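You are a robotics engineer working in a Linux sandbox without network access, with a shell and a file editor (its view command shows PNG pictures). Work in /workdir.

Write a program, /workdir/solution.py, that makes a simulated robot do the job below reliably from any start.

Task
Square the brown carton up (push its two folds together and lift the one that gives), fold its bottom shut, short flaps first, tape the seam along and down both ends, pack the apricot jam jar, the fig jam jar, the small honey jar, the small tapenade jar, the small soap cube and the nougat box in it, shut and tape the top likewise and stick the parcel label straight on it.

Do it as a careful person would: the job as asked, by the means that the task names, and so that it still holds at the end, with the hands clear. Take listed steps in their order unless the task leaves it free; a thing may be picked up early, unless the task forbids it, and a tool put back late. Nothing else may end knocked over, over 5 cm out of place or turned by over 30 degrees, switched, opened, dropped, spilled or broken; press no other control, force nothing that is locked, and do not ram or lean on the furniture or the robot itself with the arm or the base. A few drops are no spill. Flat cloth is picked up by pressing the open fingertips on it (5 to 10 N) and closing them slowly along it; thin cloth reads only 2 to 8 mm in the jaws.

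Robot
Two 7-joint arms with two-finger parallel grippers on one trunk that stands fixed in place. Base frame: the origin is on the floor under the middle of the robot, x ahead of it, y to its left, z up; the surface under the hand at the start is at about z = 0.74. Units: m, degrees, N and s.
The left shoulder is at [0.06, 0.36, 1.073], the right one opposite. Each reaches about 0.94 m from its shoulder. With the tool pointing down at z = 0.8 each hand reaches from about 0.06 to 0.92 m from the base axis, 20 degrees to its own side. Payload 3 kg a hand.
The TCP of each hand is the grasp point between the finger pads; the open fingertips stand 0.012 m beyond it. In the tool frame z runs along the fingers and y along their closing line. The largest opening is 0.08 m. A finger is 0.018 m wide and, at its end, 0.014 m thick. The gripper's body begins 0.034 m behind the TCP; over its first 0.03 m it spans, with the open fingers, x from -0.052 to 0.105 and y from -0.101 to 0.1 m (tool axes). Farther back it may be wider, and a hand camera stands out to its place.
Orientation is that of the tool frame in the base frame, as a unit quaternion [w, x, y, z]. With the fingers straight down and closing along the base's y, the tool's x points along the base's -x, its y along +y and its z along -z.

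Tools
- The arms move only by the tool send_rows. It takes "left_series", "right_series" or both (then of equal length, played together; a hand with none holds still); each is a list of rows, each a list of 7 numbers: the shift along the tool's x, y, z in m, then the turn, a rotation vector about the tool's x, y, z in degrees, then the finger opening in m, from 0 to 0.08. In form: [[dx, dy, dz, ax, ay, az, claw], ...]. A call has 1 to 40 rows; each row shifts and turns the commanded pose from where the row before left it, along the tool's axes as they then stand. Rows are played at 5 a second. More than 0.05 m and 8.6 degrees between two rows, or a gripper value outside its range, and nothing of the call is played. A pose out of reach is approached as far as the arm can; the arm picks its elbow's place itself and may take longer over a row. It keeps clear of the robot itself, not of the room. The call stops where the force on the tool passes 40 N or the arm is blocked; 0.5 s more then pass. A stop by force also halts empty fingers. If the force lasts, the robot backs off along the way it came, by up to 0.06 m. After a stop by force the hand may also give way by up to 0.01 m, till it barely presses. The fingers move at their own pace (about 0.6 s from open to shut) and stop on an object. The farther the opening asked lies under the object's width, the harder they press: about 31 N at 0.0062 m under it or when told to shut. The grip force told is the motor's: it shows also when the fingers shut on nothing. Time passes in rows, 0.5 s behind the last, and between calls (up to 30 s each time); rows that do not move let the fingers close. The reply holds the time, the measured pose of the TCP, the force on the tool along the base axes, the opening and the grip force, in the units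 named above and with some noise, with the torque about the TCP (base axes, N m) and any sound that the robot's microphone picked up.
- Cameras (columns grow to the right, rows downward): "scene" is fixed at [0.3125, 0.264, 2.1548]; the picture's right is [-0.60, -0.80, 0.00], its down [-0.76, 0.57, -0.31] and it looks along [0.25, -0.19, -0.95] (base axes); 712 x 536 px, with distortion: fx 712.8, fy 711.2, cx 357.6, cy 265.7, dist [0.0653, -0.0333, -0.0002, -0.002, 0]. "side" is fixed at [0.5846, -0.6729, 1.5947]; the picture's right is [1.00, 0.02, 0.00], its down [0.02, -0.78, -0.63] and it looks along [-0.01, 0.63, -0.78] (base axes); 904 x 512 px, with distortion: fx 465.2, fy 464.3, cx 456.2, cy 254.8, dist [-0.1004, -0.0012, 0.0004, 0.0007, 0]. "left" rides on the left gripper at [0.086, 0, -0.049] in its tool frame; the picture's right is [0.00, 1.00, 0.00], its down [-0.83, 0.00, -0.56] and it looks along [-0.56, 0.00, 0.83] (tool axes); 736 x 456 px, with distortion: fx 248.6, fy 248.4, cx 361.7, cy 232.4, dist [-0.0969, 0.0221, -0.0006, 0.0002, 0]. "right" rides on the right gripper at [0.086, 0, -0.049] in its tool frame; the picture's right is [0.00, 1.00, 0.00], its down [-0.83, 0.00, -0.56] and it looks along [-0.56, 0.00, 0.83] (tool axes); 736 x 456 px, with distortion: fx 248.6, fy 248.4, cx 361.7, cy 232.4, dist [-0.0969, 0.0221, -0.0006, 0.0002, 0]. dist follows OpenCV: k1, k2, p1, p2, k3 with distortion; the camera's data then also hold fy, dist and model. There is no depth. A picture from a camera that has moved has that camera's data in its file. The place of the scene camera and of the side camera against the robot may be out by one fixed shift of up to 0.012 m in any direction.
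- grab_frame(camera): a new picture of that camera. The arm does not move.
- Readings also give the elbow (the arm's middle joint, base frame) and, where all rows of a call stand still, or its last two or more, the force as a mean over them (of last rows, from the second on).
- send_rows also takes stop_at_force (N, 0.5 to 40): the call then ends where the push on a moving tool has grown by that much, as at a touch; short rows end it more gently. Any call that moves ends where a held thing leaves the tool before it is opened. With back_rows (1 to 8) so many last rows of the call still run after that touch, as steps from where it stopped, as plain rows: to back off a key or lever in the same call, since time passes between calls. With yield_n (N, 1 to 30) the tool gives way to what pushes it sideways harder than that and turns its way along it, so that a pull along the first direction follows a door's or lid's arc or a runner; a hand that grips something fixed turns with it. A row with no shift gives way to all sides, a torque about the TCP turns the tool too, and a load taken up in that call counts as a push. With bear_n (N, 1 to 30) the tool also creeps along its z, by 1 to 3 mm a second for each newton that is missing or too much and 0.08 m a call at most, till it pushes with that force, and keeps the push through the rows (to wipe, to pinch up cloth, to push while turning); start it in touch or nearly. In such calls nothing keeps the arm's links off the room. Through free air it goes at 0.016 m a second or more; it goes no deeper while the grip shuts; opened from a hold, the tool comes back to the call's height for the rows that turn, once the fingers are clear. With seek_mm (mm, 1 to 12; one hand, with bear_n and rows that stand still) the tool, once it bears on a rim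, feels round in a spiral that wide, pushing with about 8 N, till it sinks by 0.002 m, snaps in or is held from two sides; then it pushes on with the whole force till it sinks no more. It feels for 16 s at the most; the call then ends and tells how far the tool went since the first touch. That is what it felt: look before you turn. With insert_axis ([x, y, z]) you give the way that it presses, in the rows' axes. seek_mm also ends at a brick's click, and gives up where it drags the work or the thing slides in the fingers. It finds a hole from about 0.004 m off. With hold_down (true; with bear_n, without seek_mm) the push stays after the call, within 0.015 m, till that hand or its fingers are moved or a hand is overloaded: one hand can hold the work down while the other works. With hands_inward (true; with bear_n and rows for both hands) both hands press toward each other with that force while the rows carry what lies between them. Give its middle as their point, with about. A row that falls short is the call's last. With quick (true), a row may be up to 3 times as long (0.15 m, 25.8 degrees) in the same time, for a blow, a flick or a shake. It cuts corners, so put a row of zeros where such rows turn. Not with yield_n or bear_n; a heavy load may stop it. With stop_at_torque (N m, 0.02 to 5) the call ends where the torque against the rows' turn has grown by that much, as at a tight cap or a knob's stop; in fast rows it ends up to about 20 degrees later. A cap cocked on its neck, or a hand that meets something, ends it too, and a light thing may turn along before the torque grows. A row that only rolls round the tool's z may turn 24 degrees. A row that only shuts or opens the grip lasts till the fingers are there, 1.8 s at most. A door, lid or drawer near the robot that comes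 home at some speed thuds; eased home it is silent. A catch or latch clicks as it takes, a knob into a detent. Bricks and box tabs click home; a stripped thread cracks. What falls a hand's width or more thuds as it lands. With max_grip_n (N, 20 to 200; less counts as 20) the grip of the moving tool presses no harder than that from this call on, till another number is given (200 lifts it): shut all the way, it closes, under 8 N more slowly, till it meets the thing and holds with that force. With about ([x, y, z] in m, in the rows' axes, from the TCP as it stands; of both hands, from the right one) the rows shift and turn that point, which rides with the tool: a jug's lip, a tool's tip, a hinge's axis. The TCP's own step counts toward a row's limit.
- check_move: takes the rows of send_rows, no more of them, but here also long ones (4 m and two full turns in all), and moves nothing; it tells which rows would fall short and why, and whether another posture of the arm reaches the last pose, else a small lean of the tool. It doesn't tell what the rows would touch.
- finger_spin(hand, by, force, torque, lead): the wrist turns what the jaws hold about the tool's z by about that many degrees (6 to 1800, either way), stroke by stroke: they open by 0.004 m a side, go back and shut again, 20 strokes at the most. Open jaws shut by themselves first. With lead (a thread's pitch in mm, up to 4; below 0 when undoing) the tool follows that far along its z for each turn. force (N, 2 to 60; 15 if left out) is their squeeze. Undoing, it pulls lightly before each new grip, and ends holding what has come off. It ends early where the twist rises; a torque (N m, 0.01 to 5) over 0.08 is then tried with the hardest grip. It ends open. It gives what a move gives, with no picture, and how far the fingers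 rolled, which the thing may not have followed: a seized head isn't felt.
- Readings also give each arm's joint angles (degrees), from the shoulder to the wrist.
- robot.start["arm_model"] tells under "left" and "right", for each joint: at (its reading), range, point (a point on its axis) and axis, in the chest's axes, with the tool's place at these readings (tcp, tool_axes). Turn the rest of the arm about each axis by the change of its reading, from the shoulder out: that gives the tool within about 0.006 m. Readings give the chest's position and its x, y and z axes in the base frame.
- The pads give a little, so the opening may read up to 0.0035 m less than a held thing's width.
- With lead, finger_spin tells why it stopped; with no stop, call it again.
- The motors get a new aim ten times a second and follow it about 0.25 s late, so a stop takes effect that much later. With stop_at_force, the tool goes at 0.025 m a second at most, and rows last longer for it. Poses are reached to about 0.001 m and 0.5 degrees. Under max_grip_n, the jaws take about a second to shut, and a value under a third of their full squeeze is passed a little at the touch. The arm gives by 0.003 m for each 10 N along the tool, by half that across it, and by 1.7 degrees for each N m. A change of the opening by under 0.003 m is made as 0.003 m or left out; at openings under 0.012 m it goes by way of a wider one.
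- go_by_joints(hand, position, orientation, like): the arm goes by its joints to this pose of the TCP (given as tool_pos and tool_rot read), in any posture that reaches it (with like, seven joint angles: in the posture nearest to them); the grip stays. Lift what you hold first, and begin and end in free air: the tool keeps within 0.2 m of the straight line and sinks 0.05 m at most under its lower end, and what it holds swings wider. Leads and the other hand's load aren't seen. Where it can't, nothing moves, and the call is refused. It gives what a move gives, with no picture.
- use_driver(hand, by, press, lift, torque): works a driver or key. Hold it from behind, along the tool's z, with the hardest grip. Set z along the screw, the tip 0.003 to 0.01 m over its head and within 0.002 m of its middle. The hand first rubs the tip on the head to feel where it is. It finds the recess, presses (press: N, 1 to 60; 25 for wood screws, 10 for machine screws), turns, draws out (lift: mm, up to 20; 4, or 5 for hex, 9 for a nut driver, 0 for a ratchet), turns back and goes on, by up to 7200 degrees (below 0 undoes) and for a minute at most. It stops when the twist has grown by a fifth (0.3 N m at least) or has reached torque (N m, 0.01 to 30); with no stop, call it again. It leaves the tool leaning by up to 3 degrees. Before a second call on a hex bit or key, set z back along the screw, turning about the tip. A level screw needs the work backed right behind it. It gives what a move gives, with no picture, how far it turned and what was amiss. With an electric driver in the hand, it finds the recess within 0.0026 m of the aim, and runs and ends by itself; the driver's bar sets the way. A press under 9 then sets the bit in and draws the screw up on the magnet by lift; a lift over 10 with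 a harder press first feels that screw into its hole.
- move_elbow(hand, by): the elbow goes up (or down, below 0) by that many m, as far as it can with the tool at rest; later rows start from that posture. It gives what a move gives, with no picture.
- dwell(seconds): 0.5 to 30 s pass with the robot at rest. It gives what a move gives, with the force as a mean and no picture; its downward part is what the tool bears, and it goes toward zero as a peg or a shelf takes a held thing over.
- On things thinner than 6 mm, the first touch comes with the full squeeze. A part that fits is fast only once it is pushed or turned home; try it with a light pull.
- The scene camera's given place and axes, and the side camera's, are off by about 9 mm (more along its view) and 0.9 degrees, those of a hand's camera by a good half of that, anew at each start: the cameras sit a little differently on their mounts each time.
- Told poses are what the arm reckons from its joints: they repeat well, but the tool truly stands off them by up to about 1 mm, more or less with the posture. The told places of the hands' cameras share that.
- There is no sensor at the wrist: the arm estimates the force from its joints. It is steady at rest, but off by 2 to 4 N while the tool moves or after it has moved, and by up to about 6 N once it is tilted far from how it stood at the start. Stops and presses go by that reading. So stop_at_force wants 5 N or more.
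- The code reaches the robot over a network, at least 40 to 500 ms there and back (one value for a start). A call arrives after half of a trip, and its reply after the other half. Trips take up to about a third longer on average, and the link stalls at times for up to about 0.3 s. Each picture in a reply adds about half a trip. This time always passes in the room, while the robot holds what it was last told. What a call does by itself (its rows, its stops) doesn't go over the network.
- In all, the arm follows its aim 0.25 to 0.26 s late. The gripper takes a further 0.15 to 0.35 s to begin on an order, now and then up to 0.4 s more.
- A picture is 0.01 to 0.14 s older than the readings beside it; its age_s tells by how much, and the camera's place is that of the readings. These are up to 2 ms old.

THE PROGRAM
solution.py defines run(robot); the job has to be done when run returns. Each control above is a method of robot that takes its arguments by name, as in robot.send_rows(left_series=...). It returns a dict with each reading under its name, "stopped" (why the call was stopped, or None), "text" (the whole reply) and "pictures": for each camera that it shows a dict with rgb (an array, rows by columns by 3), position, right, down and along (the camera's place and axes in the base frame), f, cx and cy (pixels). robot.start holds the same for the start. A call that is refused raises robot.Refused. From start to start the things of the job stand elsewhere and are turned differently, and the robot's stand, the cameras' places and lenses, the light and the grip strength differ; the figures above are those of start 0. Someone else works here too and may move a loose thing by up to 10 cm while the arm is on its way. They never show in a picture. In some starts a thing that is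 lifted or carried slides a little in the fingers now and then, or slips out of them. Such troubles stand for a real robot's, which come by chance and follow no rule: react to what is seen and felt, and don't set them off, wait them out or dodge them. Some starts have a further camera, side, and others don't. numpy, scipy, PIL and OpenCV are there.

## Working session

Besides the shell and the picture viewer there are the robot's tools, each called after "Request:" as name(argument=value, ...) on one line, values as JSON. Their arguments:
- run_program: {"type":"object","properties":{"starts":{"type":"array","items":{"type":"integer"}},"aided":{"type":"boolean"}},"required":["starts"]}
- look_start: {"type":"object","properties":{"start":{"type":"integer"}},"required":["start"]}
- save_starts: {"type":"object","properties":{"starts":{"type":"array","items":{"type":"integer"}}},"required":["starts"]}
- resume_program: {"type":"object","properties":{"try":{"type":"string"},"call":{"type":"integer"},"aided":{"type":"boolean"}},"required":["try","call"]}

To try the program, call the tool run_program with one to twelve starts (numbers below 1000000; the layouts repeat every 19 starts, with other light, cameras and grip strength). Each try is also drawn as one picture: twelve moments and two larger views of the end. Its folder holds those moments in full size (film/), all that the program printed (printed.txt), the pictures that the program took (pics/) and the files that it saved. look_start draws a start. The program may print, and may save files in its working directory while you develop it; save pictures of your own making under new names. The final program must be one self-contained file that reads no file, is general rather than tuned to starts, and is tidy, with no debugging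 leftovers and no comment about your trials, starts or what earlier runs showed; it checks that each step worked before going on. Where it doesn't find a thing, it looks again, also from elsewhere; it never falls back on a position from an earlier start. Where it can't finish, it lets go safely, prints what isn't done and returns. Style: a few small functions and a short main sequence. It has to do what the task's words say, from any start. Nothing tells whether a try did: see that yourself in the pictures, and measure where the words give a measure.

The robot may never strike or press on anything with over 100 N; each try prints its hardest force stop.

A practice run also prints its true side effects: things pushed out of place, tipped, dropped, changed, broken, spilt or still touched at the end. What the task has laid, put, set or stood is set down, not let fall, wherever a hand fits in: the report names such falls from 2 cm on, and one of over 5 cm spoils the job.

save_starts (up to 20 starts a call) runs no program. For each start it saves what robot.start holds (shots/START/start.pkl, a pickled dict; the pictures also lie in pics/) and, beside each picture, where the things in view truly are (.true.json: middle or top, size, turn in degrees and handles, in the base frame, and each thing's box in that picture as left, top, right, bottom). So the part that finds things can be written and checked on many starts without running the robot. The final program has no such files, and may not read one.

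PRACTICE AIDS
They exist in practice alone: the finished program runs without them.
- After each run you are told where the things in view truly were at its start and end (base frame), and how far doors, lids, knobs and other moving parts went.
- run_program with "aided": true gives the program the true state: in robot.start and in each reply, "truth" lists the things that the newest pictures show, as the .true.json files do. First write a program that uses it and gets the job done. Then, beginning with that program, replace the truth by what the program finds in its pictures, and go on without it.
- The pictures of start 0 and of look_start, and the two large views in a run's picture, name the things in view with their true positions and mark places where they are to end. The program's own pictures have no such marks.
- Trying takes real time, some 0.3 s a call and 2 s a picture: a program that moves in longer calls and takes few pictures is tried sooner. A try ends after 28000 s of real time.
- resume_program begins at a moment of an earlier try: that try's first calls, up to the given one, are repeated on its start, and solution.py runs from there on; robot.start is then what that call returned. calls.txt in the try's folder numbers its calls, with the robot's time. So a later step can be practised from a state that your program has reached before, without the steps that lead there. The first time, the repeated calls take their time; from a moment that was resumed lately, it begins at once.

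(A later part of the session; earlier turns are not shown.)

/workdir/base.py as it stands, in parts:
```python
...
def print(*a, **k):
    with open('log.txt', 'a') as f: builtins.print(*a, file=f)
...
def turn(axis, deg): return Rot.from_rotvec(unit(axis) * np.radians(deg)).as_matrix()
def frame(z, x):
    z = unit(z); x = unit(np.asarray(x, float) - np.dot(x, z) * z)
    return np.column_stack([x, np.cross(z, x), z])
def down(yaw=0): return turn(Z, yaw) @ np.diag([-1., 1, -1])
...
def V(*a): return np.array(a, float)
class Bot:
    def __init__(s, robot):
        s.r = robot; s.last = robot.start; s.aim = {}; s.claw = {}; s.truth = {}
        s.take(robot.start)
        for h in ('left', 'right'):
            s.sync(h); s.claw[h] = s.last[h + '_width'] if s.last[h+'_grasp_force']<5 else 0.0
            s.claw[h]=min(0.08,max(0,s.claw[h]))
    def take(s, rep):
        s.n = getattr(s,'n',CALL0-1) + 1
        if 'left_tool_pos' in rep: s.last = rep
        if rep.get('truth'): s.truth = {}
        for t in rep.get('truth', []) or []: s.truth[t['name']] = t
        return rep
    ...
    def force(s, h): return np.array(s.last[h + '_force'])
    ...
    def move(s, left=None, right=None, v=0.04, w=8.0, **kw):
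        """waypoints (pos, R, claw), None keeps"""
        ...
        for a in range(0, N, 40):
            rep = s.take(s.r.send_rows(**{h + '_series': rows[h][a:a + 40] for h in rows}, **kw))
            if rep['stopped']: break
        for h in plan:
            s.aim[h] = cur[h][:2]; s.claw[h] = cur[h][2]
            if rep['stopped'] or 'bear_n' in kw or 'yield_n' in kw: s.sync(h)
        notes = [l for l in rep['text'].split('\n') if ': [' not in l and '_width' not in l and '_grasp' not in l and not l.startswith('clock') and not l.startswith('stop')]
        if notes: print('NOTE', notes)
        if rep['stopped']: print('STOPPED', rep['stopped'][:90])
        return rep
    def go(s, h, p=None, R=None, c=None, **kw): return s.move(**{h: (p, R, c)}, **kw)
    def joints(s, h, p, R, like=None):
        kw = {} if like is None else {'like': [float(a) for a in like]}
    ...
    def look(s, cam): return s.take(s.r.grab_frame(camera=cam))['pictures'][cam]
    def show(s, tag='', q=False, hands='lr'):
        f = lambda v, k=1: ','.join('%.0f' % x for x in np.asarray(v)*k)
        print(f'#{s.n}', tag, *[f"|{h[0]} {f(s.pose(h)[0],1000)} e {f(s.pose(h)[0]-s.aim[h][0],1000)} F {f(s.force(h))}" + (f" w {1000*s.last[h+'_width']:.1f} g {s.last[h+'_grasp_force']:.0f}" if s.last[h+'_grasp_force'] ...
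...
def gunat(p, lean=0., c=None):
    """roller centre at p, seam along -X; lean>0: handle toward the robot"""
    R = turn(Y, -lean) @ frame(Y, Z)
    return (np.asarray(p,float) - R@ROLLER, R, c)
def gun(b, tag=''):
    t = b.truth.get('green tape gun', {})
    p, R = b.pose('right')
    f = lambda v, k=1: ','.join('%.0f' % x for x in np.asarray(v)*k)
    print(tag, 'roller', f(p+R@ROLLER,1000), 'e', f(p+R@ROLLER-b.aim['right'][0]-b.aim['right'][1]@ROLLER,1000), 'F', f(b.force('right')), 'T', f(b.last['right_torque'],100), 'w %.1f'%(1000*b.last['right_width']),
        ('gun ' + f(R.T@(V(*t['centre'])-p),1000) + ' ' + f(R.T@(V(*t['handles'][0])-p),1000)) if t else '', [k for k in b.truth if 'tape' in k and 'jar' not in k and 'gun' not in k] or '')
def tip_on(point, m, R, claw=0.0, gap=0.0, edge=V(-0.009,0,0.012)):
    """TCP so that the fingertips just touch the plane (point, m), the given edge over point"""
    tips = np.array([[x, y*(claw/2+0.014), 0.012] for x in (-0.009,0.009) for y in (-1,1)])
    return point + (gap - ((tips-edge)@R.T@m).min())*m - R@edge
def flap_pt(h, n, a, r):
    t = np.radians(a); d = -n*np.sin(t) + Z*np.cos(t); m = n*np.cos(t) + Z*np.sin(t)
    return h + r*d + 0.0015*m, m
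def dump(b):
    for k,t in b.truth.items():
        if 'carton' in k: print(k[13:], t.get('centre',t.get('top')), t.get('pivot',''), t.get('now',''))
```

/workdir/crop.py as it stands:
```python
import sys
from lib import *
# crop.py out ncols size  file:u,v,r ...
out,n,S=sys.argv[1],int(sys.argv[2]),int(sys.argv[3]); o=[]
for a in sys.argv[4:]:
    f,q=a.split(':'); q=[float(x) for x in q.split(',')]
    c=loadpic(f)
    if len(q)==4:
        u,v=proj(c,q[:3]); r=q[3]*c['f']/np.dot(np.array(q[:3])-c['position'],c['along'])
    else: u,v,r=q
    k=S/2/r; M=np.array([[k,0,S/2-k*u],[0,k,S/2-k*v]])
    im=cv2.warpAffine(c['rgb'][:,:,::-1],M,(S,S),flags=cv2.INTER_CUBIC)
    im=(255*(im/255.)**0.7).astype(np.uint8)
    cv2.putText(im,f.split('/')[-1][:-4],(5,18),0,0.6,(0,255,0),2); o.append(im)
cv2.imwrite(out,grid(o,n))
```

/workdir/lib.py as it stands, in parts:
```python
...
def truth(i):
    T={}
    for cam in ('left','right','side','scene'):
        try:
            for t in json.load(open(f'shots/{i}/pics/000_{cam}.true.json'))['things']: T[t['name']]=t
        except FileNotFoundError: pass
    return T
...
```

```bash
cd /workdir; ./L; P=$(ls -d runs/* | tail -1)/pics; python crop.py v/a.png 3 400 $(for f in $(ls $P/*side.png | tail -2); do echo $f:0.59,0.05,0.93,0.22; done); tail -1 $P/../calls.txt
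```

```text
runs/017_start13 08:08:59
#50 |l 579,404,976 e 0,0,0 F -1,1,-1 |r 650,49,1010 e 0,0,0 F -1,0,-0 w 2.4 g 45 | th 86 BB:-2 [.51, .059, .91] -90.0 87
#58 pre |l 590,220,960 e 0,-0,-0 F 2,1,-2 q -47,27,45,125,64,66,41 |r 589,-121,961 e -1,-1,1 F 0,-1,1 q -7,20,15,124,83,70,39 | th 86 [.517, .057, .858] -90.0 90
 [.517, .057, .858] 
inside [.588, .057, .9] 
left bottom flap [.588, .154, .937] [.588, .154, .902] -.0
right bottom flap [.588, -.05, .937] [.588, -.05, .902] -.0
left wall [.588, .154, .858] [.658, .147, .858] 85.6
right wall [.588, -.05, .858] [.518, -.043, .858] 85.6
front bottom flap [.517, .057, .941] [.517, .057, .905] .1
back bottom flap [.66, .047, .941] [.66, .047, .905] -.4
left top flap [.588, .154, .778] [.588, .154, .814] -.0
#59 near |l 588,184,964 e -0,-0,0 F 0,2,-4 |r 587,-80,965 e -1,0,1 F 1,-1,-0 | th 86 [.517, .057, .858] -90.0 90
#60 5 |l 588,164,964 e -0,0,-0 F 2,3,-2 |r 587,-60,964 e -1,-1,0 F 1,-3,0 | th 90 LB:4 RB:4 [.516, .052, .858] -90.0 90
#61 15 |l 588,152,962 e -0,1,-0 F 2,5,-5 |r 588,-49,963 e -0,-1,1 F 0,-3,-1 | th 90 LB:14 RB:14 [.516, .052, .858] -90.0 90
#62 30 |l 588,141,958 e 0,2,0 F 1,6,-2 |r 588,-37,959 e -0,-2,1 F 2,-5,1 | th 90 LB:27 RB:28 [.517, .052, .858] -90.0 90
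#63 45 |l 588,132,949 e 0,0,1 F 1,2,-0 |r 588,-28,951 e -0,-0,3 F 1,-3,5 | th 90 LB:43 RB:43 [.517, .052, .858] -90.0 90
#64 60 |l 588,126,938 e -0,-1,1 F 2,3,1 |r 587,-22,939 e -1,1,3 F -1,-1,4 | th 90 LB:58 RB:57 [.517, .052, .858] -90.0 90
#65 75 |l 588,126,927 e -0,1,2 F 1,2,1 |r 587,-22,928 e -1,-0,3 F 1,-3,5 | th 90 LB:72 RB:71 [.517, .052, .858] -90.0 90
#66 90 |l 587,125,917 e -1,-0,2 F 1,0,0 |r 587,-21,918 e -1,1,2 F 0,-2,5 | th 90 LB:87 RB:86 [.517, .052, .858] -90.0 90
#68 80 |l 588,127,923 e -0,1,1 F 1,2,-3 |r 588,-23,923 e -0,-1,1 F -0,-2,2 | th 90 LB:78 RB:78 [.517, .052, .858] -90.0 90
#69 70 |l 588,127,929 e -0,1,0 F 2,1,-4 |r 587,-23,931 e -1,-1,2 F 2,-1,2 | th 90 LB:68 RB:67 [.517, .052, .858] -90.0 90
#70 60 |l 588,128,937 e -0,1,1 F 2,1,-5 |r 588,-24,938 e -0,-1,1 F 1,-1,1 | th 90 LB:58 RB:58 [.517, .052, .858] -90.0 90
#71 50 |l 588,130,944 e -0,1,0 F -0,1,-4 |r 588,-26,945 e -0,-1,1 F 1,-2,-1 | th 90 LB:48 RB:48 [.517, .052, .858] -90.0 90
#72 40 |l 588,135,952 e 0,1,0 F -0,1,-5 |r 588,-31,952 e -0,-1,1 F 1,-0,-2 | th 90 LB:44 RB:43 [.517, .052, .858] -90.0 90
#73 25 |l 588,144,960 e -0,1,-0 F 2,0,-4 |r 588,-40,961 e -0,-1,2 F 1,0,0 | th 90 LB:44 RB:43 [.517, .052, .858] -90.0 90
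#74 60 |l 588,127,937 e -0,0,1 F 3,2,-2 |r 588,-24,938 e -0,-1,2 F 1,-3,2 | th 90 LB:58 RB:58 [.517, .052, .858] -90.0 90
#75 90 |l 587,126,917 e -1,1,2 F 1,1,2 |r 587,-22,917 e -1,-1,2 F 1,-1,2 | th 90 LB:87 RB:87 [.517, .052, .858] -90.0 90
#76 100 |l 588,126,910 e -0,0,2 F 0,1,1 |r 587,-22,911 e -1,-0,2 F -0,0,4 | th 90 LB:97 RB:96 [.517, .052, .858] -90.0 90
#77 110 |l 588,126,907 e -0,-1,5 F 2,-0,10 |r 587,-22,907 e -1,1,5 F -1,1,9 | th 90 LB:103 RB:102 [.517, .052, .858] -90.0 90
#79 90 |l 588,127,916 e -0,1,1 F 0,1,-3 |r 587,-23,917 e -1,-2,2 F 0,-0,2 | th 90 LB:88 RB:87 [.517, .052, .858] -90.0 90
#80 75 |l 588,127,926 e -0,1,1 F 0,3,-5 |r 587,-23,927 e -1,-1,2 F 1,-1,3 | th 90 LB:73 RB:72 [.517, .052, .858] -90.0 90
#81 60 |l 588,127,937 e -0,0,1 F 2,2,-4 |r 588,-24,938 e -0,-1,2 F 0,-1,1 | th 90 LB:58 RB:58 [.517, .052, .858] -90.0 90
#82 45 |l 588,132,948 e -0,1,1 F 2,2,-5 |r 588,-28,949 e -0,-1,1 F 0,-1,-1 | th 90 LB:55 RB:54 [.517, .052, .858] -90.0 90
#83 30 |l 588,139,959 e -0,-0,1 F 0,-0,-4 |r 587,-36,959 e -1,-1,2 F -1,-1,0 | th 90 LB:55 RB:54 [.517, .052, .858] -90.0 90
#84 |l 588,139,958 e -0,-0,1 F 0,-1,-4 |r 587,-36,959 e -1,-1,2 F -1,-1,0 | th 90 LB:55 RB:54 [.517, .052, .858] -90.0 90
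84 120.5 s dwell
```

View /workdir/v/a.png

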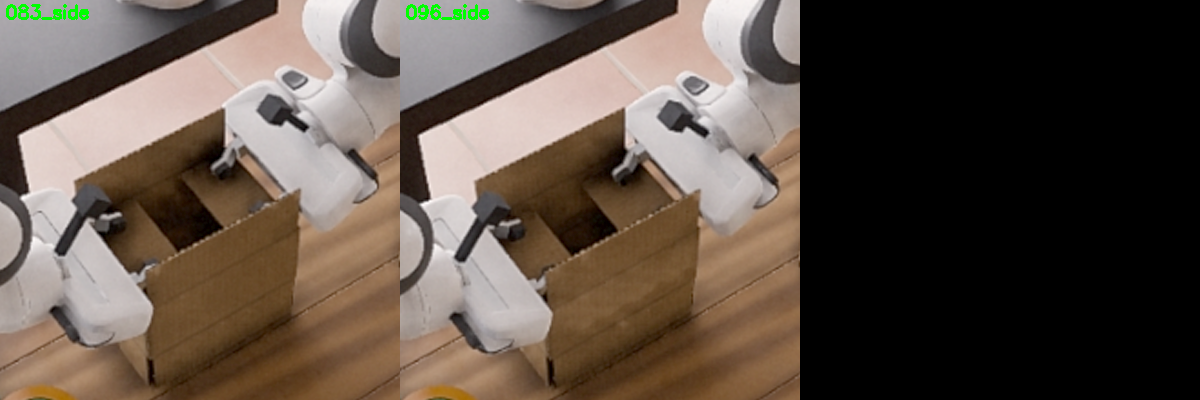

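```bash
cd /workdir; cat > e.py <<'EOF'
CALL0=84
def run(robot):
    b = Bot(robot); b.claw={'left':0.06,'right':0.06}
    b.move(left=(V(0.58,0.25,1.0),), right=(V(0.58,-0.15,1.0),))
    b.go('right', V(0.66,0.0,1.05), frame(-Z,-Y), 0.04); b.go('right', V(0.66,0.051,1.0)); b.go('right', V(0.66,0.051,0.953), v=0.02)
    b.go('right', c=0.0); b.move(right=[(),()]); b.go('right', V(0.66,0.051,0.963))
    b.go('right', V(0.58,-0.02,0.963), frame(-Z,-X)); b.go('right', V(0.58,-0.02,0.953), v=0.004)
    b.go('right', c=0.04); b.move(right=[(),()]); b.go('right', V(0.58,-0.02,1.03))
    be=np.radians(15)
    N={'left':Y,'right':-Y}
    RR={h: frame(-N[h]*np.cos(be)-Z*np.sin(be), Z) for h in N}
    b.move(right=(V(0.58,-0.12,1.05),down(0),0.06))
    b.move(**{h:(V(0.58,0.05,0.97)+0.14*N[h],RR[h]) for h in N}); b.look('scene'); b.show('pre',1); dump(b)
    H={'left':V(*b.truth['brown carton front bottom flap']['pivot']), 'right':V(*b.truth['brown carton back bottom flap']['pivot'])}
    def P(h,a,gap=0):
        r=0.055-0.01*min(1,max(0,(a-30)/50))
        return (tip_on(*flap_pt(H[h],N[h],a,r), RR[h], 0.06, gap), RR[h])
    b.move(**{h:P(h,0,0.015) for h in N}); b.show('near')
    def sweep(angles, show=True):
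        for a in angles:
            r=b.move(**{h:[P(h,a),()] for h in N}, v=0.005)
            if show: b.show(a)
            if r['stopped'] or np.linalg.norm(b.force('left'))>28: break
    sweep((3,6,10,15,20,25,30,45,60,75,90,96)); b.look('side')
EOF
cat base.py e.py > solution.py
```

```text
(no output)
```

Request:
resume_program(try="017_start13", call=84, aided=true)

```text
start 13: the program ran to its end; ended at 149 s after 22 calls; force stops 1, the hardest at 42 N; side effects: pc carton right is still touched; pc carton right bottom is still touched; picture: runs/018_start13/film.png
truly, at the start (base frame, m): brown carton middle [0.579, 0.154, 0.741], turned -90.0 degrees; apricot jam jar middle [0.694, 0.478, 0.774], turned -47.0 degrees; brown carton inside top [0.537, 0.154, 0.813], turned -90.0 degrees; fig jam jar middle [0.75, 0.419, 0.774], turned -47.0 degrees; small honey jar middle [0.756, 0.537, 0.774], turned -47.0 degrees; small tapenade jar middle [0.812, 0.477, 0.774], turned -47.0 degrees; small soap cube middle [0.632, 0.42, 0.767], turned -47.0 degrees; nougat box middle [0.688, 0.36, 0.765], turned -47.0 degrees; parcel label middle [0.64, -0.364, 0.815], turned -76.0 degrees; brown carton back top flap middle [0.663, 0.015, 0.75], turned to 0.0 degrees (shut 90.0, open 0.0); brown carton back wall middle [0.58, 0.014, 0.75], turned to 178.0 degrees (shut 90.0, open 0.0); goods tray middle [0.722, 0.449, 0.748], turned -47.0 degrees; green tape gun middle [0.619, -0.202, 0.769], turned -2.0 degrees; brown carton back bottom flap middle [0.497, 0.013, 0.75], turned to 0.0 degrees (shut 90.0, open 0.0); brown carton front top flap middle [0.662, 0.155, 0.741], turned to 0.0 degrees (shut 90.0, open 0.0); brown carton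 left bottom flap middle [0.499, 0.183, 0.747], turned to 0.0 degrees (shut 90.0, open 0.0)
truly, at the end (base frame, m): brown carton middle [0.556, 0.053, 0.858], turned -81.0 degrees; apricot jam jar middle [0.694, 0.478, 0.774], turned -47.0 degrees; brown carton inside top [0.626, 0.064, 0.9], turned -81.0 degrees; fig jam jar middle [0.75, 0.419, 0.774], turned -47.0 degrees; small honey jar middle [0.756, 0.537, 0.774], turned -47.0 degrees; small tapenade jar middle [0.812, 0.477, 0.774], turned -47.0 degrees; small soap cube middle [0.632, 0.42, 0.767], turned -47.0 degrees; nougat box middle [0.688, 0.36, 0.765], turned -47.0 degrees; parcel label middle [0.64, -0.364, 0.815], turned -76.0 degrees; brown carton right wall middle [0.643, -0.039, 0.858], turned to 87.4 degrees (shut 90.0, open 0.0); brown carton right bottom flap middle [0.638, -0.004, 0.906], turned to 83.7 degrees (shut 90.0, open 0.0); brown carton front bottom flap middle [0.556, 0.053, 0.941], turned to 0.1 degrees (shut 90.0, open 0.0); brown carton right top flap middle [0.642, -0.039, 0.778], turned to -0.0 degrees (shut 90.0, open 0.0); brown carton left bottom flap middle [0.614, 0.132, 0.922], turned to 54.6 degrees (shut 90.0, open 0.0); brown carton back wall middle [0.698, 0.069, 0.858], turned to 92.6 degrees (shut 90.0, open 0.0); brown carton back bottom flap middle [0.698, 0.069, 0.941], turned to -0.4 degrees (shut 90.0, open 0.0)
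truly, parts that move: brown carton back top flap turns from 90 (shut) to 0 (open) degrees: 0 at the start, 0 to 0 on the way, 0 at the end; brown carton back wall turns from 90 (shut) to 0 (open) degrees: 178 at the start, 89.8 to 178 on the way, 92.6 at the end; brown carton back bottom flap turns from 90 (shut) to 0 (open) degrees: 0 at the start, -10.7 to 0 on the way, -0.4 at the end; brown carton front top flap turns from 90 (shut) to 0 (open) degrees: 0 at the start, 0 to 0 on the way, 0 at the end; brown carton left bottom flap turns from 90 (shut) to 0 (open) degrees: 0 at the start, 0 to 102.7 on the way, 54.6 at the end; brown carton right bottom flap turns from 90 (shut) to 0 (open) degrees: -0 at the start, -0 to 102.6 on the way, 83.7 at the end; brown carton front bottom flap turns from 90 (shut) to 0 (open) degrees: 0.1 at the start, 0.1 to 0.1 on the way, 0.1 at the end; brown carton right wall turns from 90 (shut) to 0 (open) degrees: 85.5 at the start, 85.5 to 90.2 on the way, 87.4 at the end
```

```bash
cd /workdir; ./L; P=$(ls -d runs/* | tail -1)/pics; python crop.py v/a.png 2 400 $(ls $P/*side.png | tail -1):0.59,0.05,0.93,0.22 $(ls $P/*scene.png | tail -1):0.59,0.05,0.93,0.22 ; tail -1 $P/../calls.txt
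```

```text
runs/018_start13 08:12:35
NOTE ['right hand out of reach, approached as far as the arm can: row 16 (row 16: joint 5, 6 at its end (1 is at the shoulder); short by .006 m and 6.0 degrees)']
NOTE ['right hand out of reach, approached as far as the arm can: row 5 (row 5: joint 5, 7 at its end (1 is at the shoulder); short by .004 m and 3.0 degrees)']
NOTE ['right hand out of reach, approached as far as the arm can: row 2 (row 2: joint 5, 6 at its end (1 is at the shoulder); short by .023 m and .0 degrees)']
NOTE ['right hand out of reach, approached as far as the arm can: row 1 (row 1: joint 5, 6, 7 at its end (1 is at the shoulder); short by .005 m and 7.0 degrees)']
#99 pre |l 579,247,998 e -1,57,28 F 1,3,-3 q -52,20,46,126,64,73,43 |r 642,-46,1026 e 62,45,56 F -0,1,-0 q 24,29,10,84,164,-33,116 | th 87 LB:55 RB:54 [.535, .055, .858] -83.0 90
 [.535, .055, .858] 
inside [.606, .063, .9] 
right bottom flap [.616, -.013, .923] [.618, -.041, .902] 54.5
left bottom flap [.597, .131, .923] [.595, .16, .902] 54.7
back bottom flap [.678, .065, .941] [.678, .064, .905] -.2
left wall [.595, .16, .858] [.665, .164, .858] 87.1
front bottom flap [.535, .055, .941] [.535, .055, .905] .1
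right wall [.619, -.041, .858] [.548, -.045, .858] 87.1
back wall [.678, .064, .858] [.688, -.035, .858] 92.9
#100 near |l 535,142,999 e -0,56,28 F 0,4,-4 |r 639,-66,872 e -39,-99,-100 F 0,2,6 | th 88 LB:55 RB:82 [.536, .053, .859] -84.0 90
#101 3 |l 534,123,1000 e -1,57,28 F 1,4,-4 |r 649,-65,867 e -29,-117,-105 F -2,0,23 | th 88 LB:55 RB:89 [.547, .053, .859] -84.0 90
#102 6 |l 534,119,1000 e -1,56,28 F 1,3,-4 |r 652,-65,866 e -26,-122,-105 F -0,1,30 | th 88 LB:55 RB:89 [.549, .053, .86] -84.0 90
#103 10 |l 534,114,1000 e -1,57,28 F 1,2,-5 |r 655,-64,865 e -23,-125,-106 F -1,-1,34 | th 88 LB:55 RB:88 [.552, .054, .858] -84.0 90
#104 15 |l 534,108,998 e -1,57,28 F 0,1,-4 |r 660,-64,863 e -18,-131,-107 F 3,-1,37 | th 88 LB:55 RB:88 [.557, .054, .858] -84.0 90
STOPPED stopped in row 2 (right hand): the force on the tool passed its limit at 42 N (the reading
#105 20 |l 535,106,998 e 0,0,0 F 1,2,-3 |r 662,-62,868 e 0,0,0 F -0,1,15 | th 88 LB:55 RB:83 [.556, .052, .858] -81.0 90
106 149.1 s grab_frame
```

View /workdir/v/a.png

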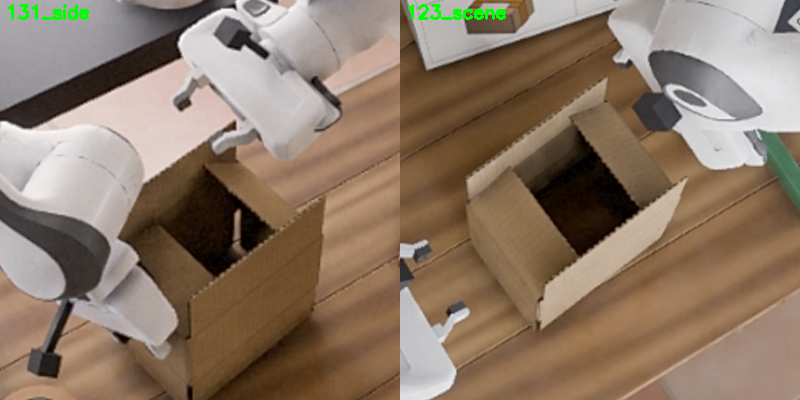

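```bash
cd /workdir; python - <<'EOF'
s=open('base.py').read()
s=s.replace("        if rep['stopped']: print('STOPPED', rep['stopped'][:90])\n","        if rep['stopped']: print('STOPPED', rep['stopped'][:90])\n        if 'out of reach' in rep['text'] or (rep['stopped'] and 'stop_at_force' not in kw):\n            s.show('ABORT',1); s.look('side'); raise Abort()\n")
s=s.replace("class Bot:","class Abort(Exception): pass\ndef run(robot):\n    try: main(robot)\n    except Abort: pass\nclass Bot:")
open('base.py','w').write(s)
s=open('e.py').read().replace('def run(','def main(')
s=s.replace("    b.go('right', V(0.66,0.0,1.05)","    b.go('right', V(0.58,-0.12,1.05), down(0))\n    b.go('right', V(0.66,0.0,1.05)")
open('e.py','w').write(s)
EOF
cat base.py e.py > solution.py
```

```text
(no output)
```

Request:
resume_program(try="017_start13", call=84, aided=true)

```text
start 13: the program ran to its end; ended at 153 s after 23 calls; force stops 0; side effects: pc carton back bottom is still touched; pc carton front bottom is still touched; picture: runs/019_start13/film.png
truly, at the start (base frame, m): brown carton middle [0.579, 0.154, 0.741], turned -90.0 degrees; apricot jam jar middle [0.694, 0.478, 0.774], turned -47.0 degrees; brown carton inside top [0.537, 0.154, 0.813], turned -90.0 degrees; fig jam jar middle [0.75, 0.419, 0.774], turned -47.0 degrees; small honey jar middle [0.756, 0.537, 0.774], turned -47.0 degrees; small tapenade jar middle [0.812, 0.477, 0.774], turned -47.0 degrees; small soap cube middle [0.632, 0.42, 0.767], turned -47.0 degrees; nougat box middle [0.688, 0.36, 0.765], turned -47.0 degrees; parcel label middle [0.64, -0.364, 0.815], turned -76.0 degrees; brown carton back top flap middle [0.663, 0.015, 0.75], turned to 0.0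 degrees (shut 90.0, open 0.0); brown carton back wall middle [0.58, 0.014, 0.75], turned to 178.0 degrees (shut 90.0, open 0.0); goods tray middle [0.722, 0.449, 0.748], turned -47.0 degrees; green tape gun middle [0.619, -0.202, 0.769], turned -2.0 degrees; brown carton back bottom flap middle [0.497, 0.013, 0.75], turned to 0.0 degrees (shut 90.0, open 0.0); brown carton front top flap middle [0.662, 0.155, 0.741], turned to 0.0 degrees (shut 90.0, open 0.0); brown carton left bottom flap middle [0.499, 0.183, 0.747], turned to 0.0 degrees (shut 90.0, open 0.0)
truly, at the end (base frame, m): brown carton middle [0.59, 0.122, 0.858], turned 179.0 degrees; apricot jam jar middle [0.694, 0.478, 0.774], turned -47.0 degrees; brown carton inside top [0.588, 0.05, 0.9], turned 179.0 degrees; fig jam jar middle [0.75, 0.419, 0.774], turned -47.0 degrees; small honey jar middle [0.756, 0.537, 0.774], turned -47.0 degrees; small tapenade jar middle [0.812, 0.477, 0.774], turned -47.0 degrees; small soap cube middle [0.632, 0.42, 0.767], turned -47.0 degrees; nougat box middle [0.688, 0.36, 0.765], turned -47.0 degrees; parcel label middle [0.64, -0.364, 0.815], turned -76.0 degrees; brown carton front bottom flap middle [0.59, 0.119, 0.941], turned to 5.0 degrees (shut 90.0, open 0.0); brown carton back bottom flap middle [0.587, -0.018, 0.941], turned to 5.0 degrees (shut 90.0, open 0.0); brown carton back wall middle [0.587, -0.021, 0.858], turned to 90.1 degrees (shut 90.0, open 0.0); brown carton right bottom flap middle [0.516, 0.051, 0.923], turned to 54.5 degrees (shut 90.0, open 0.0); brown carton left bottom flap middle [0.661, 0.049, 0.922], turned to 55.1 degrees (shut 90.0, open 0.0); brown carton right wall middle [0.487, 0.052, 0.858], turned to 89.9 degrees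 (shut 90.0, open 0.0); brown carton left wall middle [0.69, 0.048, 0.858], turned to 89.9 degrees (shut 90.0, open 0.0)
truly, parts that move: brown carton back top flap turns from 90 (shut) to 0 (open) degrees: 0 at the start, 0 to 0.5 on the way, 0.5 at the end; brown carton back wall turns from 90 (shut) to 0 (open) degrees: 178 at the start, 90.1 to 178 on the way, 90.1 at the end; brown carton back bottom flap turns from 90 (shut) to 0 (open) degrees: 0 at the start, -2.1 to 5 on the way, 5 at the end; brown carton front top flap turns from 90 (shut) to 0 (open) degrees: 0 at the start, 0 to 1.1 on the way, 1.1 at the end; brown carton left bottom flap turns from 90 (shut) to 0 (open) degrees: 0 at the start, 0 to 55.1 on the way, 55.1 at the end; brown carton right bottom flap turns from 90 (shut) to 0 (open) degrees: 54.5 at the start, 54.3 to 54.5 on the way, 54.5 at the end; brown carton left wall turns from 90 (shut) to 0 (open) degrees: 89.8 at the start, 86.7 to 89.9 on the way, 89.9 at the end; brown carton right wall turns from 90 (shut) to 0 (open) degrees: 89.8 at the start, 86.7 to 89.9 on the way, 89.9 at the end
```

```bash
cd /workdir; ./L; P=$(ls -d runs/* | tail -1)/pics; python crop.py v/a.png 2 400 $(ls $P/*side.png | tail -1):0.59,0.05,0.93,0.22 $(ls $P/*scene.png | tail -1):0.59,0.05,0.93,0.22 ; tail -1 $P/../calls.txt
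```

```text
runs/019_start13 08:14:56
#100 pre |l 579,190,970 e -1,0,-0 F 1,2,-4 q -47,25,49,127,68,64,41 |r 580,-90,971 e 0,0,1 F 0,-1,-0 q -0,18,12,125,87,68,39 | th 87 LB:55 RB:54 [.588, .122, .858] 180.0 90
 [.588, .122, .858] 
inside [.588, .05, .9] 
back bottom flap [.581, -.021, .941] [.581, -.021, .905] -.1
front bottom flap [.588, .122, .941] [.588, .122, .905] .1
back wall [.581, -.021, .858] [.481, -.019, .858] 93.3
right bottom flap [.512, .049, .923] [.483, .051, .902] 54.3
left bottom flap [.657, .052, .922] [.686, .05, .902] 54.8
right wall [.483, .05, .858] [.488, .12, .858] 86.7
back top flap [.581, -.021, .775] [.581, -.021, .811] .5
#101 near |l 588,152,972 e -0,0,1 F -0,3,-3 |r 582,-51,972 e 1,0,1 F 1,-2,2 | th 87 LB:55 RB:54 [.588, .122, .858] 180.0 90
#102 3 |l 588,135,971 e -0,1,-1 F -0,4,-4 |r 582,-34,973 e 1,-1,1 F 2,-3,1 | th 88 BB:2 FB:2 LB:55 RB:54 [.588, .122, .858] 179.0 90
#103 6 |l 587,132,971 e -1,2,-1 F -2,8,-4 |r 583,-31,972 e 2,-2,0 F 1,-4,2 | th 90 BB:5 FB:5 LB:55 RB:54 [.588, .122, .858] 178.0 90
#104 10 |l 588,130,971 e -0,6,-0 F -5,14,-4 |r 584,-30,972 e 4,-7,1 F 2,-12,3 | th 90 BB:5 FB:5 LB:55 RB:54 [.588, .122, .858] 179.0 90
#105 15 |l 589,130,971 e 1,11,1 F -5,26,-0 |r 586,-30,972 e 5,-13,2 F 0,-22,6 | th 90 BB:5 FB:5 LB:55 RB:54 [.589, .122, .858] 179.0 90
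#106 20 |l 589,130,971 e 1,16,2 F -6,34,4 |r 587,-30,972 e 6,-17,3 F -1,-31,8 | th 90 BB:5 FB:5 LB:55 RB:54 [.59, .122, .858] 179.0 90
107 153.2 s grab_frame
```

View /workdir/v/a.png

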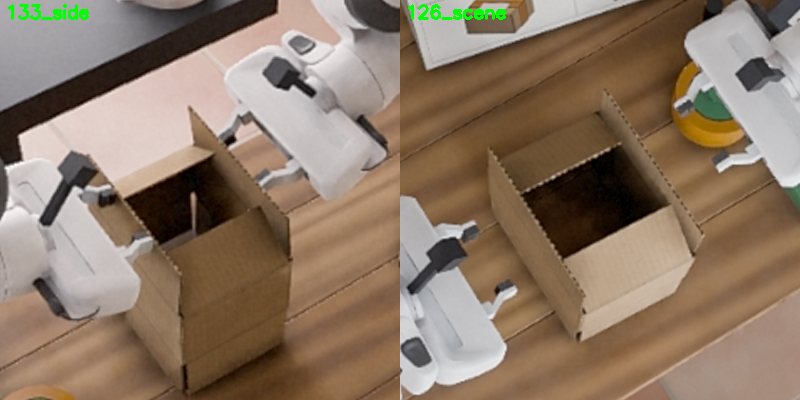

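```bash
cd /workdir; cat >> base.py <<'EOF'
def lean(n, deg):
    """hand leaning toward n, camera up"""
    t=np.radians(deg); return frame(-n*np.sin(t)-Z*np.cos(t), -n*np.cos(t)+Z*np.sin(t))
EOF
cat > e.py <<'EOF'
CALL0=100
def main(robot):
    b = Bot(robot); b.claw={'left':0.06,'right':0.06}
    c=V(0.5845,0.0505,0.905)
    Rh=lean(Y,20); Rp=lean(-Y,75)
    b.go('left', c+V(0,0.1,0.14), c=0.08)
    hold=lambda z:(tip_on(c+z*Z,Z,Rh,0.08),Rh)
    b.move(left=hold(0.09)); b.show('above',1)
    for z in (0.04,0.02,0.005,-0.003):
        b.move(left=[hold(z),()],v=0.005); b.show(z)
    b.look('side')
    def P(a,gap=0):
        return (tip_on(*flap_pt(c+V(-0.045,-0.0715,0),-Y,a,0.055), Rp, 0.02, gap), Rp, 0.02)
    b.move(right=P(0,0.015))
    for a in (5,15,30,45,55,65):
        b.move(right=[P(a),()],v=0.005); b.show(a)
    b.look('side')
    b.go('left', b.aim['left'][0]-0.1*Rh[:,2], v=0.01); b.show('out')
    b.go('left', c+V(0,0.17,0.12), lean(Y,60))
    for a in (75,90,96,80,60,45,30,15):
        b.move(right=[P(a),()],v=0.005); b.show(a)
    b.take(robot.dwell(seconds=5)); b.show(); b.look('side')
EOF
cat base.py e.py > solution.py
```

```text
(no output)
```

Request:
resume_program(try="019_start13", call=100, aided=true)

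```text
start 13: the program ran to its end; ended at 188 s after 27 calls; force stops 0; side effects: none; picture: runs/020_start13/film.png
truly, at the start (base frame, m): brown carton middle [0.579, 0.154, 0.741], turned -90.0 degrees; apricot jam jar middle [0.694, 0.478, 0.774], turned -47.0 degrees; brown carton inside top [0.537, 0.154, 0.813], turned -90.0 degrees; fig jam jar middle [0.75, 0.419, 0.774], turned -47.0 degrees; small honey jar middle [0.756, 0.537, 0.774], turned -47.0 degrees; small tapenade jar middle [0.812, 0.477, 0.774], turned -47.0 degrees; small soap cube middle [0.632, 0.42, 0.767], turned -47.0 degrees; nougat box middle [0.688, 0.36, 0.765], turned -47.0 degrees; parcel label middle [0.64, -0.364, 0.815], turned -76.0 degrees; brown carton back top flap middle [0.663, 0.015, 0.75], turned to 0.0 degrees (shut 90.0, open 0.0); brown carton back wall middle [0.58, 0.014, 0.75], turned to 178.0 degrees (shut 90.0, open 0.0); goods tray middle [0.722, 0.449, 0.748], turned -47.0 degrees; green tape gun middle [0.619, -0.202, 0.769], turned -2.0 degrees; brown carton back bottom flap middle [0.497, 0.013, 0.75], turned to 0.0 degrees (shut 90.0, open 0.0); brown carton front top flap middle [0.662, 0.155, 0.741], turned to 0.0 degrees (shut 90.0, open 0.0); brown carton left bottom flap middle [0.499, 0.183, 0.747], turned to 0.0 degrees (shut 90.0, open 0.0)
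truly, at the end (base frame, m): brown carton middle [0.581, 0.172, 0.858], turned 176.0 degrees; apricot jam jar middle [0.694, 0.478, 0.774], turned -47.0 degrees; brown carton inside top [0.576, 0.1, 0.9], turned 176.0 degrees; fig jam jar middle [0.75, 0.419, 0.774], turned -47.0 degrees; small honey jar middle [0.756, 0.537, 0.774], turned -47.0 degrees; small tapenade jar middle [0.812, 0.477, 0.774], turned -47.0 degrees; small soap cube middle [0.632, 0.42, 0.767], turned -47.0 degrees; nougat box middle [0.688, 0.36, 0.765], turned -47.0 degrees; parcel label middle [0.64, -0.364, 0.815], turned -76.0 degrees; brown carton back bottom flap middle [0.568, 0.047, 0.936], turned to 30.6 degrees (shut 90.0, open 0.0); brown carton front bottom flap middle [0.581, 0.172, 0.941], turned to -1.3 degrees (shut 90.0, open 0.0); brown carton back wall middle [0.567, 0.029, 0.858], turned to 91.9 degrees (shut 90.0, open 0.0); brown carton right bottom flap middle [0.508, 0.104, 0.904], turned to 87.3 degrees (shut 90.0, open 0.0); brown carton left bottom flap middle [0.641, 0.097, 0.907], turned to 81.4 degrees (shut 90.0, open 0.0); brown carton right wall middle [0.473, 0.107, 0.858], turned to 88.1 degrees (shut 90.0, open 0.0); brown carton back top flap middle [0.567, 0.028, 0.775], turned to -1.2 degrees (shut 90.0, open 0.0)
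truly, parts that move: brown carton back top flap turns from 90 (shut) to 0 (open) degrees: 0 at the start, -4.5 to 0.5 on the way, -1.2 at the end; brown carton back wall turns from 90 (shut) to 0 (open) degrees: 178 at the start, 90.2 to 178 on the way, 91.9 at the end; brown carton back bottom flap turns from 90 (shut) to 0 (open) degrees: 0 at the start, -2.1 to 60.3 on the way, 30.6 at the end; brown carton front top flap turns from 90 (shut) to 0 (open) degrees: 0 at the start, 0 to 1.1 on the way, 1.1 at the end; brown carton left bottom flap turns from 90 (shut) to 0 (open) degrees: 0 at the start, 0 to 91.4 on the way, 81.4 at the end; brown carton right bottom flap turns from 90 (shut) to 0 (open) degrees: 54.5 at the start, 54.3 to 91.6 on the way, 87.3 at the end; brown carton left wall turns from 90 (shut) to 0 (open) degrees: 89.8 at the start, 86.7 to 89.8 on the way, 88.3 at the end; brown carton right wall turns from 90 (shut) to 0 (open) degrees: 89.8 at the start, 86.7 to 89.8 on the way, 88.1 at the end
```

```bash
cd /workdir; ./L; P=$(ls -d runs/* | tail -1)/pics; python crop.py v/a.png 3 400 $(for f in $(ls $P/*side.png | tail -3); do echo $f:0.59,0.05,0.93,0.22; done)
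```

```text
runs/020_start13 08:19:19
#102 above |l 585,47,1010 e 0,1,0 F -0,2,-1 q -14,14,44,118,12,43,110 |r 580,-90,970 e -0,0,0 F -0,2,1 q -0,18,12,125,87,68,39 | th 87 LB:55 RB:54 [.588, .122, .858] 180.0 90
#103 .04 |l 585,46,960 e 0,-0,0 F 0,0,0 |r 581,-90,970 e -0,0,0 F 1,1,0 | th 87 LB:55 RB:54 [.588, .122, .858] 180.0 90
#104 .02 |l 585,46,940 e 0,0,1 F 0,-1,2 |r 581,-90,970 e -0,0,0 F 0,0,0 | th 87 LB:67 RB:72 [.58, .123, .858] 180.0 90
#105 .005 |l 585,46,926 e 1,-1,2 F 1,-0,3 |r 581,-90,970 e -0,0,0 F 0,0,0 | th 87 LB:81 RB:84 [.577, .122, .858] 180.0 90
#106 -.003 |l 586,45,918 e 1,-1,2 F 1,-0,4 |r 581,-90,970 e -0,0,0 F 0,0,0 | th 87 FB:-1 LB:90 RB:90 [.577, .122, .858] 180.0 90
#109 5 |l 585,46,918 e 1,-1,1 F 1,0,4 |r 539,-31,973 e -0,-1,1 F 0,-1,2 | th 87 BB:4 FB:-2 LB:90 RB:90 [.577, .123, .858] 180.0 90
#110 15 |l 585,46,918 e 1,-0,1 F 0,1,4 |r 539,-19,971 e -0,-1,1 F 3,-4,3 | th 88 BB:11 FB:-2 LB:90 RB:90 [.577, .126, .858] 178.0 90
#111 30 |l 585,47,918 e 1,1,1 F 0,2,4 |r 539,-5,967 e -0,-1,2 F 2,-5,5 | th 88 BB:23 FB:-2 LB:90 RB:90 [.577, .127, .858] 178.0 90
#112 45 |l 585,46,918 e 1,0,1 F 0,2,4 |r 539,7,959 e -0,-1,2 F 5,-3,4 | th 88 BB:39 FB:-2 LB:90 RB:90 [.577, .127, .858] 178.0 90
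#113 55 |l 585,46,917 e 1,-0,1 F 0,1,4 |r 539,14,952 e -0,-0,2 F 3,-1,5 | th 88 BB:50 FB:-2 LB:90 RB:90 [.577, .127, .858] 178.0 90
#114 65 |l 586,47,916 e 1,1,0 F 1,3,0 |r 539,18,946 e -0,-1,4 F 0,-4,11 | th 88 BB:58 FB:-2 LB:91 RB:92 [.577, .127, .858] 178.0 90
#116 out |l 585,80,1010 e 1,0,0 F -1,-1,-4 |r 539,19,943 e -0,0,2 F 2,-2,5 | th 88 BB:60 FB:-1 LB:87 RB:88 [.577, .129, .858] 178.0 90
#118 75 |l 584,220,1025 e -0,-0,-0 F 1,1,-3 |r 539,23,934 e -1,0,2 F 0,-0,6 | th 88 BB:60 FB:-1 LB:87 RB:88 [.579, .147, .858] 177.0 90
#119 90 |l 584,220,1025 e -1,-0,-0 F 1,1,-3 |r 539,26,925 e -0,1,6 F -1,-2,17 | th 88 BB:59 BT:-3 FB:-1 LB:87 RB:89 [.581, .166, .858] 176.0 90
#120 96 |l 584,221,1025 e -1,0,-0 F 1,1,-3 |r 540,27,922 e 0,2,10 F 0,-0,23 | th 88 BB:58 BT:-4 FB:-1 LB:86 RB:89 [.581, .171, .858] 176.0 90
#121 80 |l 584,221,1025 e -0,0,-0 F 1,1,-3 |r 538,24,928 e -1,0,-0 F 2,-0,-1 | th 88 BB:31 BT:-1 FB:-1 LB:81 RB:87 [.581, .172, .858] 176.0 90
#122 60 |l 584,220,1025 e -0,-0,-0 F 1,1,-3 |r 539,17,945 e -1,-0,-1 F -0,1,-1 | th 88 BB:31 BT:-1 FB:-1 LB:81 RB:87 [.581, .172, .858] 176.0 90
#123 45 |l 584,220,1025 e -0,-0,-0 F 2,1,-3 |r 538,8,956 e -1,0,-1 F 2,-1,0 | th 88 BB:31 BT:-1 FB:-1 LB:81 RB:87 [.581, .172, .858] 176.0 90
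#124 30 |l 584,220,1025 e -0,-0,-0 F 2,1,-3 |r 539,-4,964 e -0,-0,-1 F 0,-1,0 | th 88 BB:31 BT:-1 FB:-1 LB:81 RB:87 [.581, .172, .858] 176.0 90
#125 15 |l 584,221,1025 e -0,0,-0 F 2,1,-3 |r 539,-18,969 e -0,-0,-1 F 2,-0,-2 | th 88 BB:31 BT:-1 FB:-1 LB:81 RB:87 [.581, .172, .858] 176.0 90
#126 |l 584,221,1025 e -0,0,-0 F 2,1,-3 |r 539,-18,969 e -0,-0,-1 F 2,-0,-2 | th 88 BB:31 BT:-1 FB:-1 LB:81 RB:87 [.581, .172, .858] 176.0 90
```

View /workdir/v/a.png

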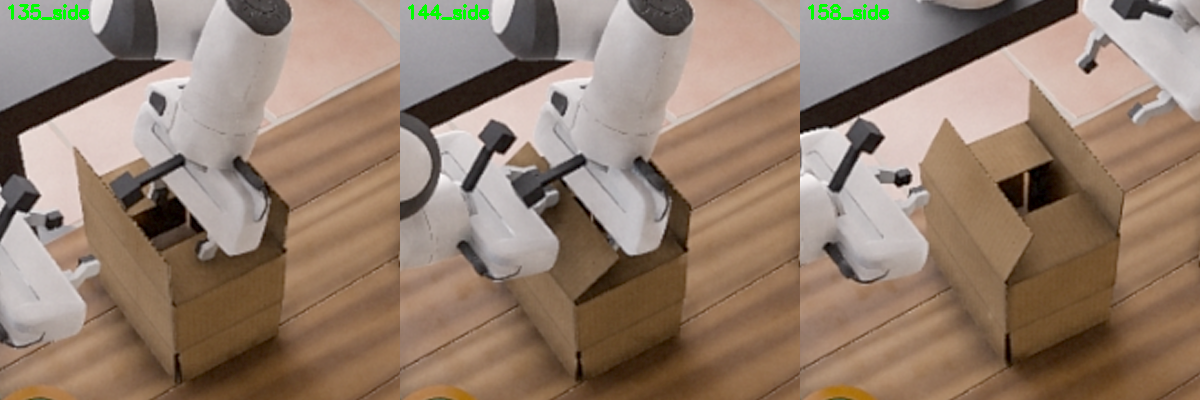

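```bash
cd /workdir; cat > e.py <<'EOF'
CALL0=113
def main(robot):
    b = Bot(robot); b.claw={'left':0.08,'right':0.02}
    c=V(0.574,0.0555,0.905); N={'left':Y,'right':-Y}
    Rh=lean(Y,20)
    def P(h,a,gap=0):
        r=0.055-0.017*np.clip((a-30)/40,0,1); R=lean(N[h],70); cl=0.02 if h=='right' else 0.06
        return (tip_on(*flap_pt(c+V(-0.035*(h=='right'),0,0)+0.0715*N[h],N[h],a,r), R, cl, gap), R, cl)
    b.move(right=P('right',60),v=0.005)
    b.go('left', b.aim['left'][0]-0.1*Rh[:,2], v=0.02); b.show('out')
    b.go('left', c+V(0,0.13,0.10), lean(Y,70)); b.move(left=P('left',0,0.015))
    b.move(left=[P('left',a) for a in (0,15,30,45,60)],v=0.008); b.show(60)
    b.move(**{h:[P(h,a) for a in (75,90,96)]+[()] for h in N},v=0.005); b.show(96)
    b.move(**{h:[P(h,a) for a in (75,60,45,30)]+[P(h,30,0.03)] for h in N},v=0.01); b.show('rest')
    b.move(left=(c+V(-0.07,0.12,0.15),down(0),0.06), right=(V(0.573,-0.216,1.0),down(-2),0.05)); b.look('scene'); b.show('free'); dump(b)
    p=V(0.573,-0.216,0.769)
    b.go('right', p+0.05*Z); b.go('right', p, v=0.02); b.go('right', c=0.0); b.move(right=[(),()])
    b.go('right', p+0.25*Z); b.move(right=gunat(V(0.70,-0.1,0.95),-10)); b.look('scene'); b.show('gun')
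    t=b.truth['brown carton inside']['top']; c=V(t[0],t[1],0.9065); print(c)
    Rl=turn(Y,-30)@down(0)
    H=lambda z:(tip_on(c+V(-0.07,0,z),Z,Rl,0.06,edge=V(0.009,0,0.012)),Rl)
    b.move(left=H(0.08)); b.move(left=[H(0.02),()],v=0.01); b.show(); b.move(left=[H(-0.009),()],v=0.005); b.show('held')
    far=c[0]+0.103; y=c[1]; top=c[2]
    b.move(right=gunat(V(far+0.03,y,top+0.04),-10)); b.move(right=gunat(V(far+0.025,y,top-0.05),-10)); gun(b)
    for d in (0.014,0.010,0.007):
        b.move(right=[gunat(V(far+d,y,top-0.05),-10),()],v=0.004); gun(b,d)
    b.show(); 
    for z in (-0.04,-0.02,0):
        b.move(right=[gunat(V(far+0.007,y,top+z),-10),()],v=0.005); gun(b,z)
    b.move(right=[gunat(V(far+0.008*np.cos(a),y,top+0.008*np.sin(a)),-10) for a in np.radians([30,60,90])],v=0.003); gun(b)
    for x in (0.02,0.05,0.09,0.12):
        b.move(right=[gunat(V(far-x,y,top+0.008),-10),()],v=0.006); gun(b,x)
    b.show(); b.look('side'); b.look('left'); b.look('scene')
EOF
cat base.py e.py > solution.py
```

```text
(no output)
```

Request:
resume_program(try="020_start13", call=113, aided=true)

```text
start 13: the program ran to its end; ended at 224 s after 35 calls; force stops 0; side effects: pc carton back bottom is still touched; pc carton front bottom is still touched; pc gun is still touched; picture: runs/021_start13/film.png
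truly, at the start (base frame, m): brown carton middle [0.579, 0.154, 0.741], turned -90.0 degrees; apricot jam jar middle [0.694, 0.478, 0.774], turned -47.0 degrees; brown carton inside top [0.537, 0.154, 0.813], turned -90.0 degrees; fig jam jar middle [0.75, 0.419, 0.774], turned -47.0 degrees; small honey jar middle [0.756, 0.537, 0.774], turned -47.0 degrees; small tapenade jar middle [0.812, 0.477, 0.774], turned -47.0 degrees; small soap cube middle [0.632, 0.42, 0.767], turned -47.0 degrees; nougat box middle [0.688, 0.36, 0.765], turned -47.0 degrees; parcel label middle [0.64, -0.364, 0.815], turned -76.0 degrees; brown carton back top flap middle [0.663, 0.015, 0.75], turned to 0.0 degrees (shut 90.0, open 0.0); brown carton back wall middle [0.58, 0.014, 0.75], turned to 178.0 degrees (shut 90.0, open 0.0); goods tray middle [0.722, 0.449, 0.748], turned -47.0 degrees; green tape gun middle [0.619, -0.202, 0.769], turned -2.0 degrees; brown carton back bottom flap middle [0.497, 0.013, 0.75], turned to 0.0 degrees (shut 90.0, open 0.0); brown carton front top flap middle [0.662, 0.155, 0.741], turned to 0.0 degrees (shut 90.0, open 0.0); brown carton left bottom flap middle [0.499, 0.183, 0.747], turned to 0.0 degrees (shut 90.0, open 0.0)
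truly, at the end (base frame, m): brown carton middle [0.574, 0.123, 0.858], turned 178.0 degrees; apricot jam jar middle [0.694, 0.478, 0.774], turned -47.0 degrees; brown carton inside top [0.572, 0.052, 0.9], turned 178.0 degrees; fig jam jar middle [0.75, 0.419, 0.774], turned -47.0 degrees; small honey jar middle [0.756, 0.537, 0.774], turned -47.0 degrees; small tapenade jar middle [0.812, 0.477, 0.774], turned -47.0 degrees; small soap cube middle [0.632, 0.42, 0.767], turned -47.0 degrees; nougat box middle [0.688, 0.36, 0.765], turned -47.0 degrees; parcel label middle [0.64, -0.364, 0.815], turned -76.0 degrees; brown carton right bottom flap middle [0.506, 0.054, 0.902], turned to 90.0 degrees (shut 90.0, open 0.0); brown carton right wall middle [0.47, 0.055, 0.858], turned to 89.8 degrees (shut 90.0, open 0.0); green tape gun middle [0.654, 0.052, 1.068], turned 2.0 degrees; brown carton back bottom flap middle [0.57, 0.015, 0.905], turned to 90.4 degrees (shut 90.0, open 0.0); brown carton front bottom flap middle [0.573, 0.088, 0.905], turned to 90.4 degrees (shut 90.0, open 0.0); brown carton back wall middle [0.569, -0.02, 0.858], turned to 90.2 degrees (shut 90.0, open 0.0); brown carton left bottom flap middle [0.638, 0.049, 0.902], turned to 90.0 degrees (shut 90.0, open 0.0)
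truly, parts that move: brown carton back top flap turns from 90 (shut) to 0 (open) degrees: 0 at the start, 0 to 1.6 on the way, 1.6 at the end; brown carton back wall turns from 90 (shut) to 0 (open) degrees: 178 at the start, 90.2 to 178 on the way, 90.2 at the end; brown carton back bottom flap turns from 90 (shut) to 0 (open) degrees: 0 at the start, -0.4 to 90.4 on the way, 90.4 at the end; brown carton front top flap turns from 90 (shut) to 0 (open) degrees: 0 at the start, 0 to 0.3 on the way, 0.3 at the end; brown carton left bottom flap turns from 90 (shut) to 0 (open) degrees: 0 at the start, 0 to 91.4 on the way, 90 at the end; brown carton front bottom flap turns from 90 (shut) to 0 (open) degrees: 0.1 at the start, -1.5 to 90.4 on the way, 90.4 at the end; brown carton right bottom flap turns from 90 (shut) to 0 (open) degrees: 54.3 at the start, 54.3 to 91.8 on the way, 90 at the end; brown carton right wall turns from 90 (shut) to 0 (open) degrees: 86.7 at the start, 86.7 to 89.8 on the way, 89.8 at the end
```

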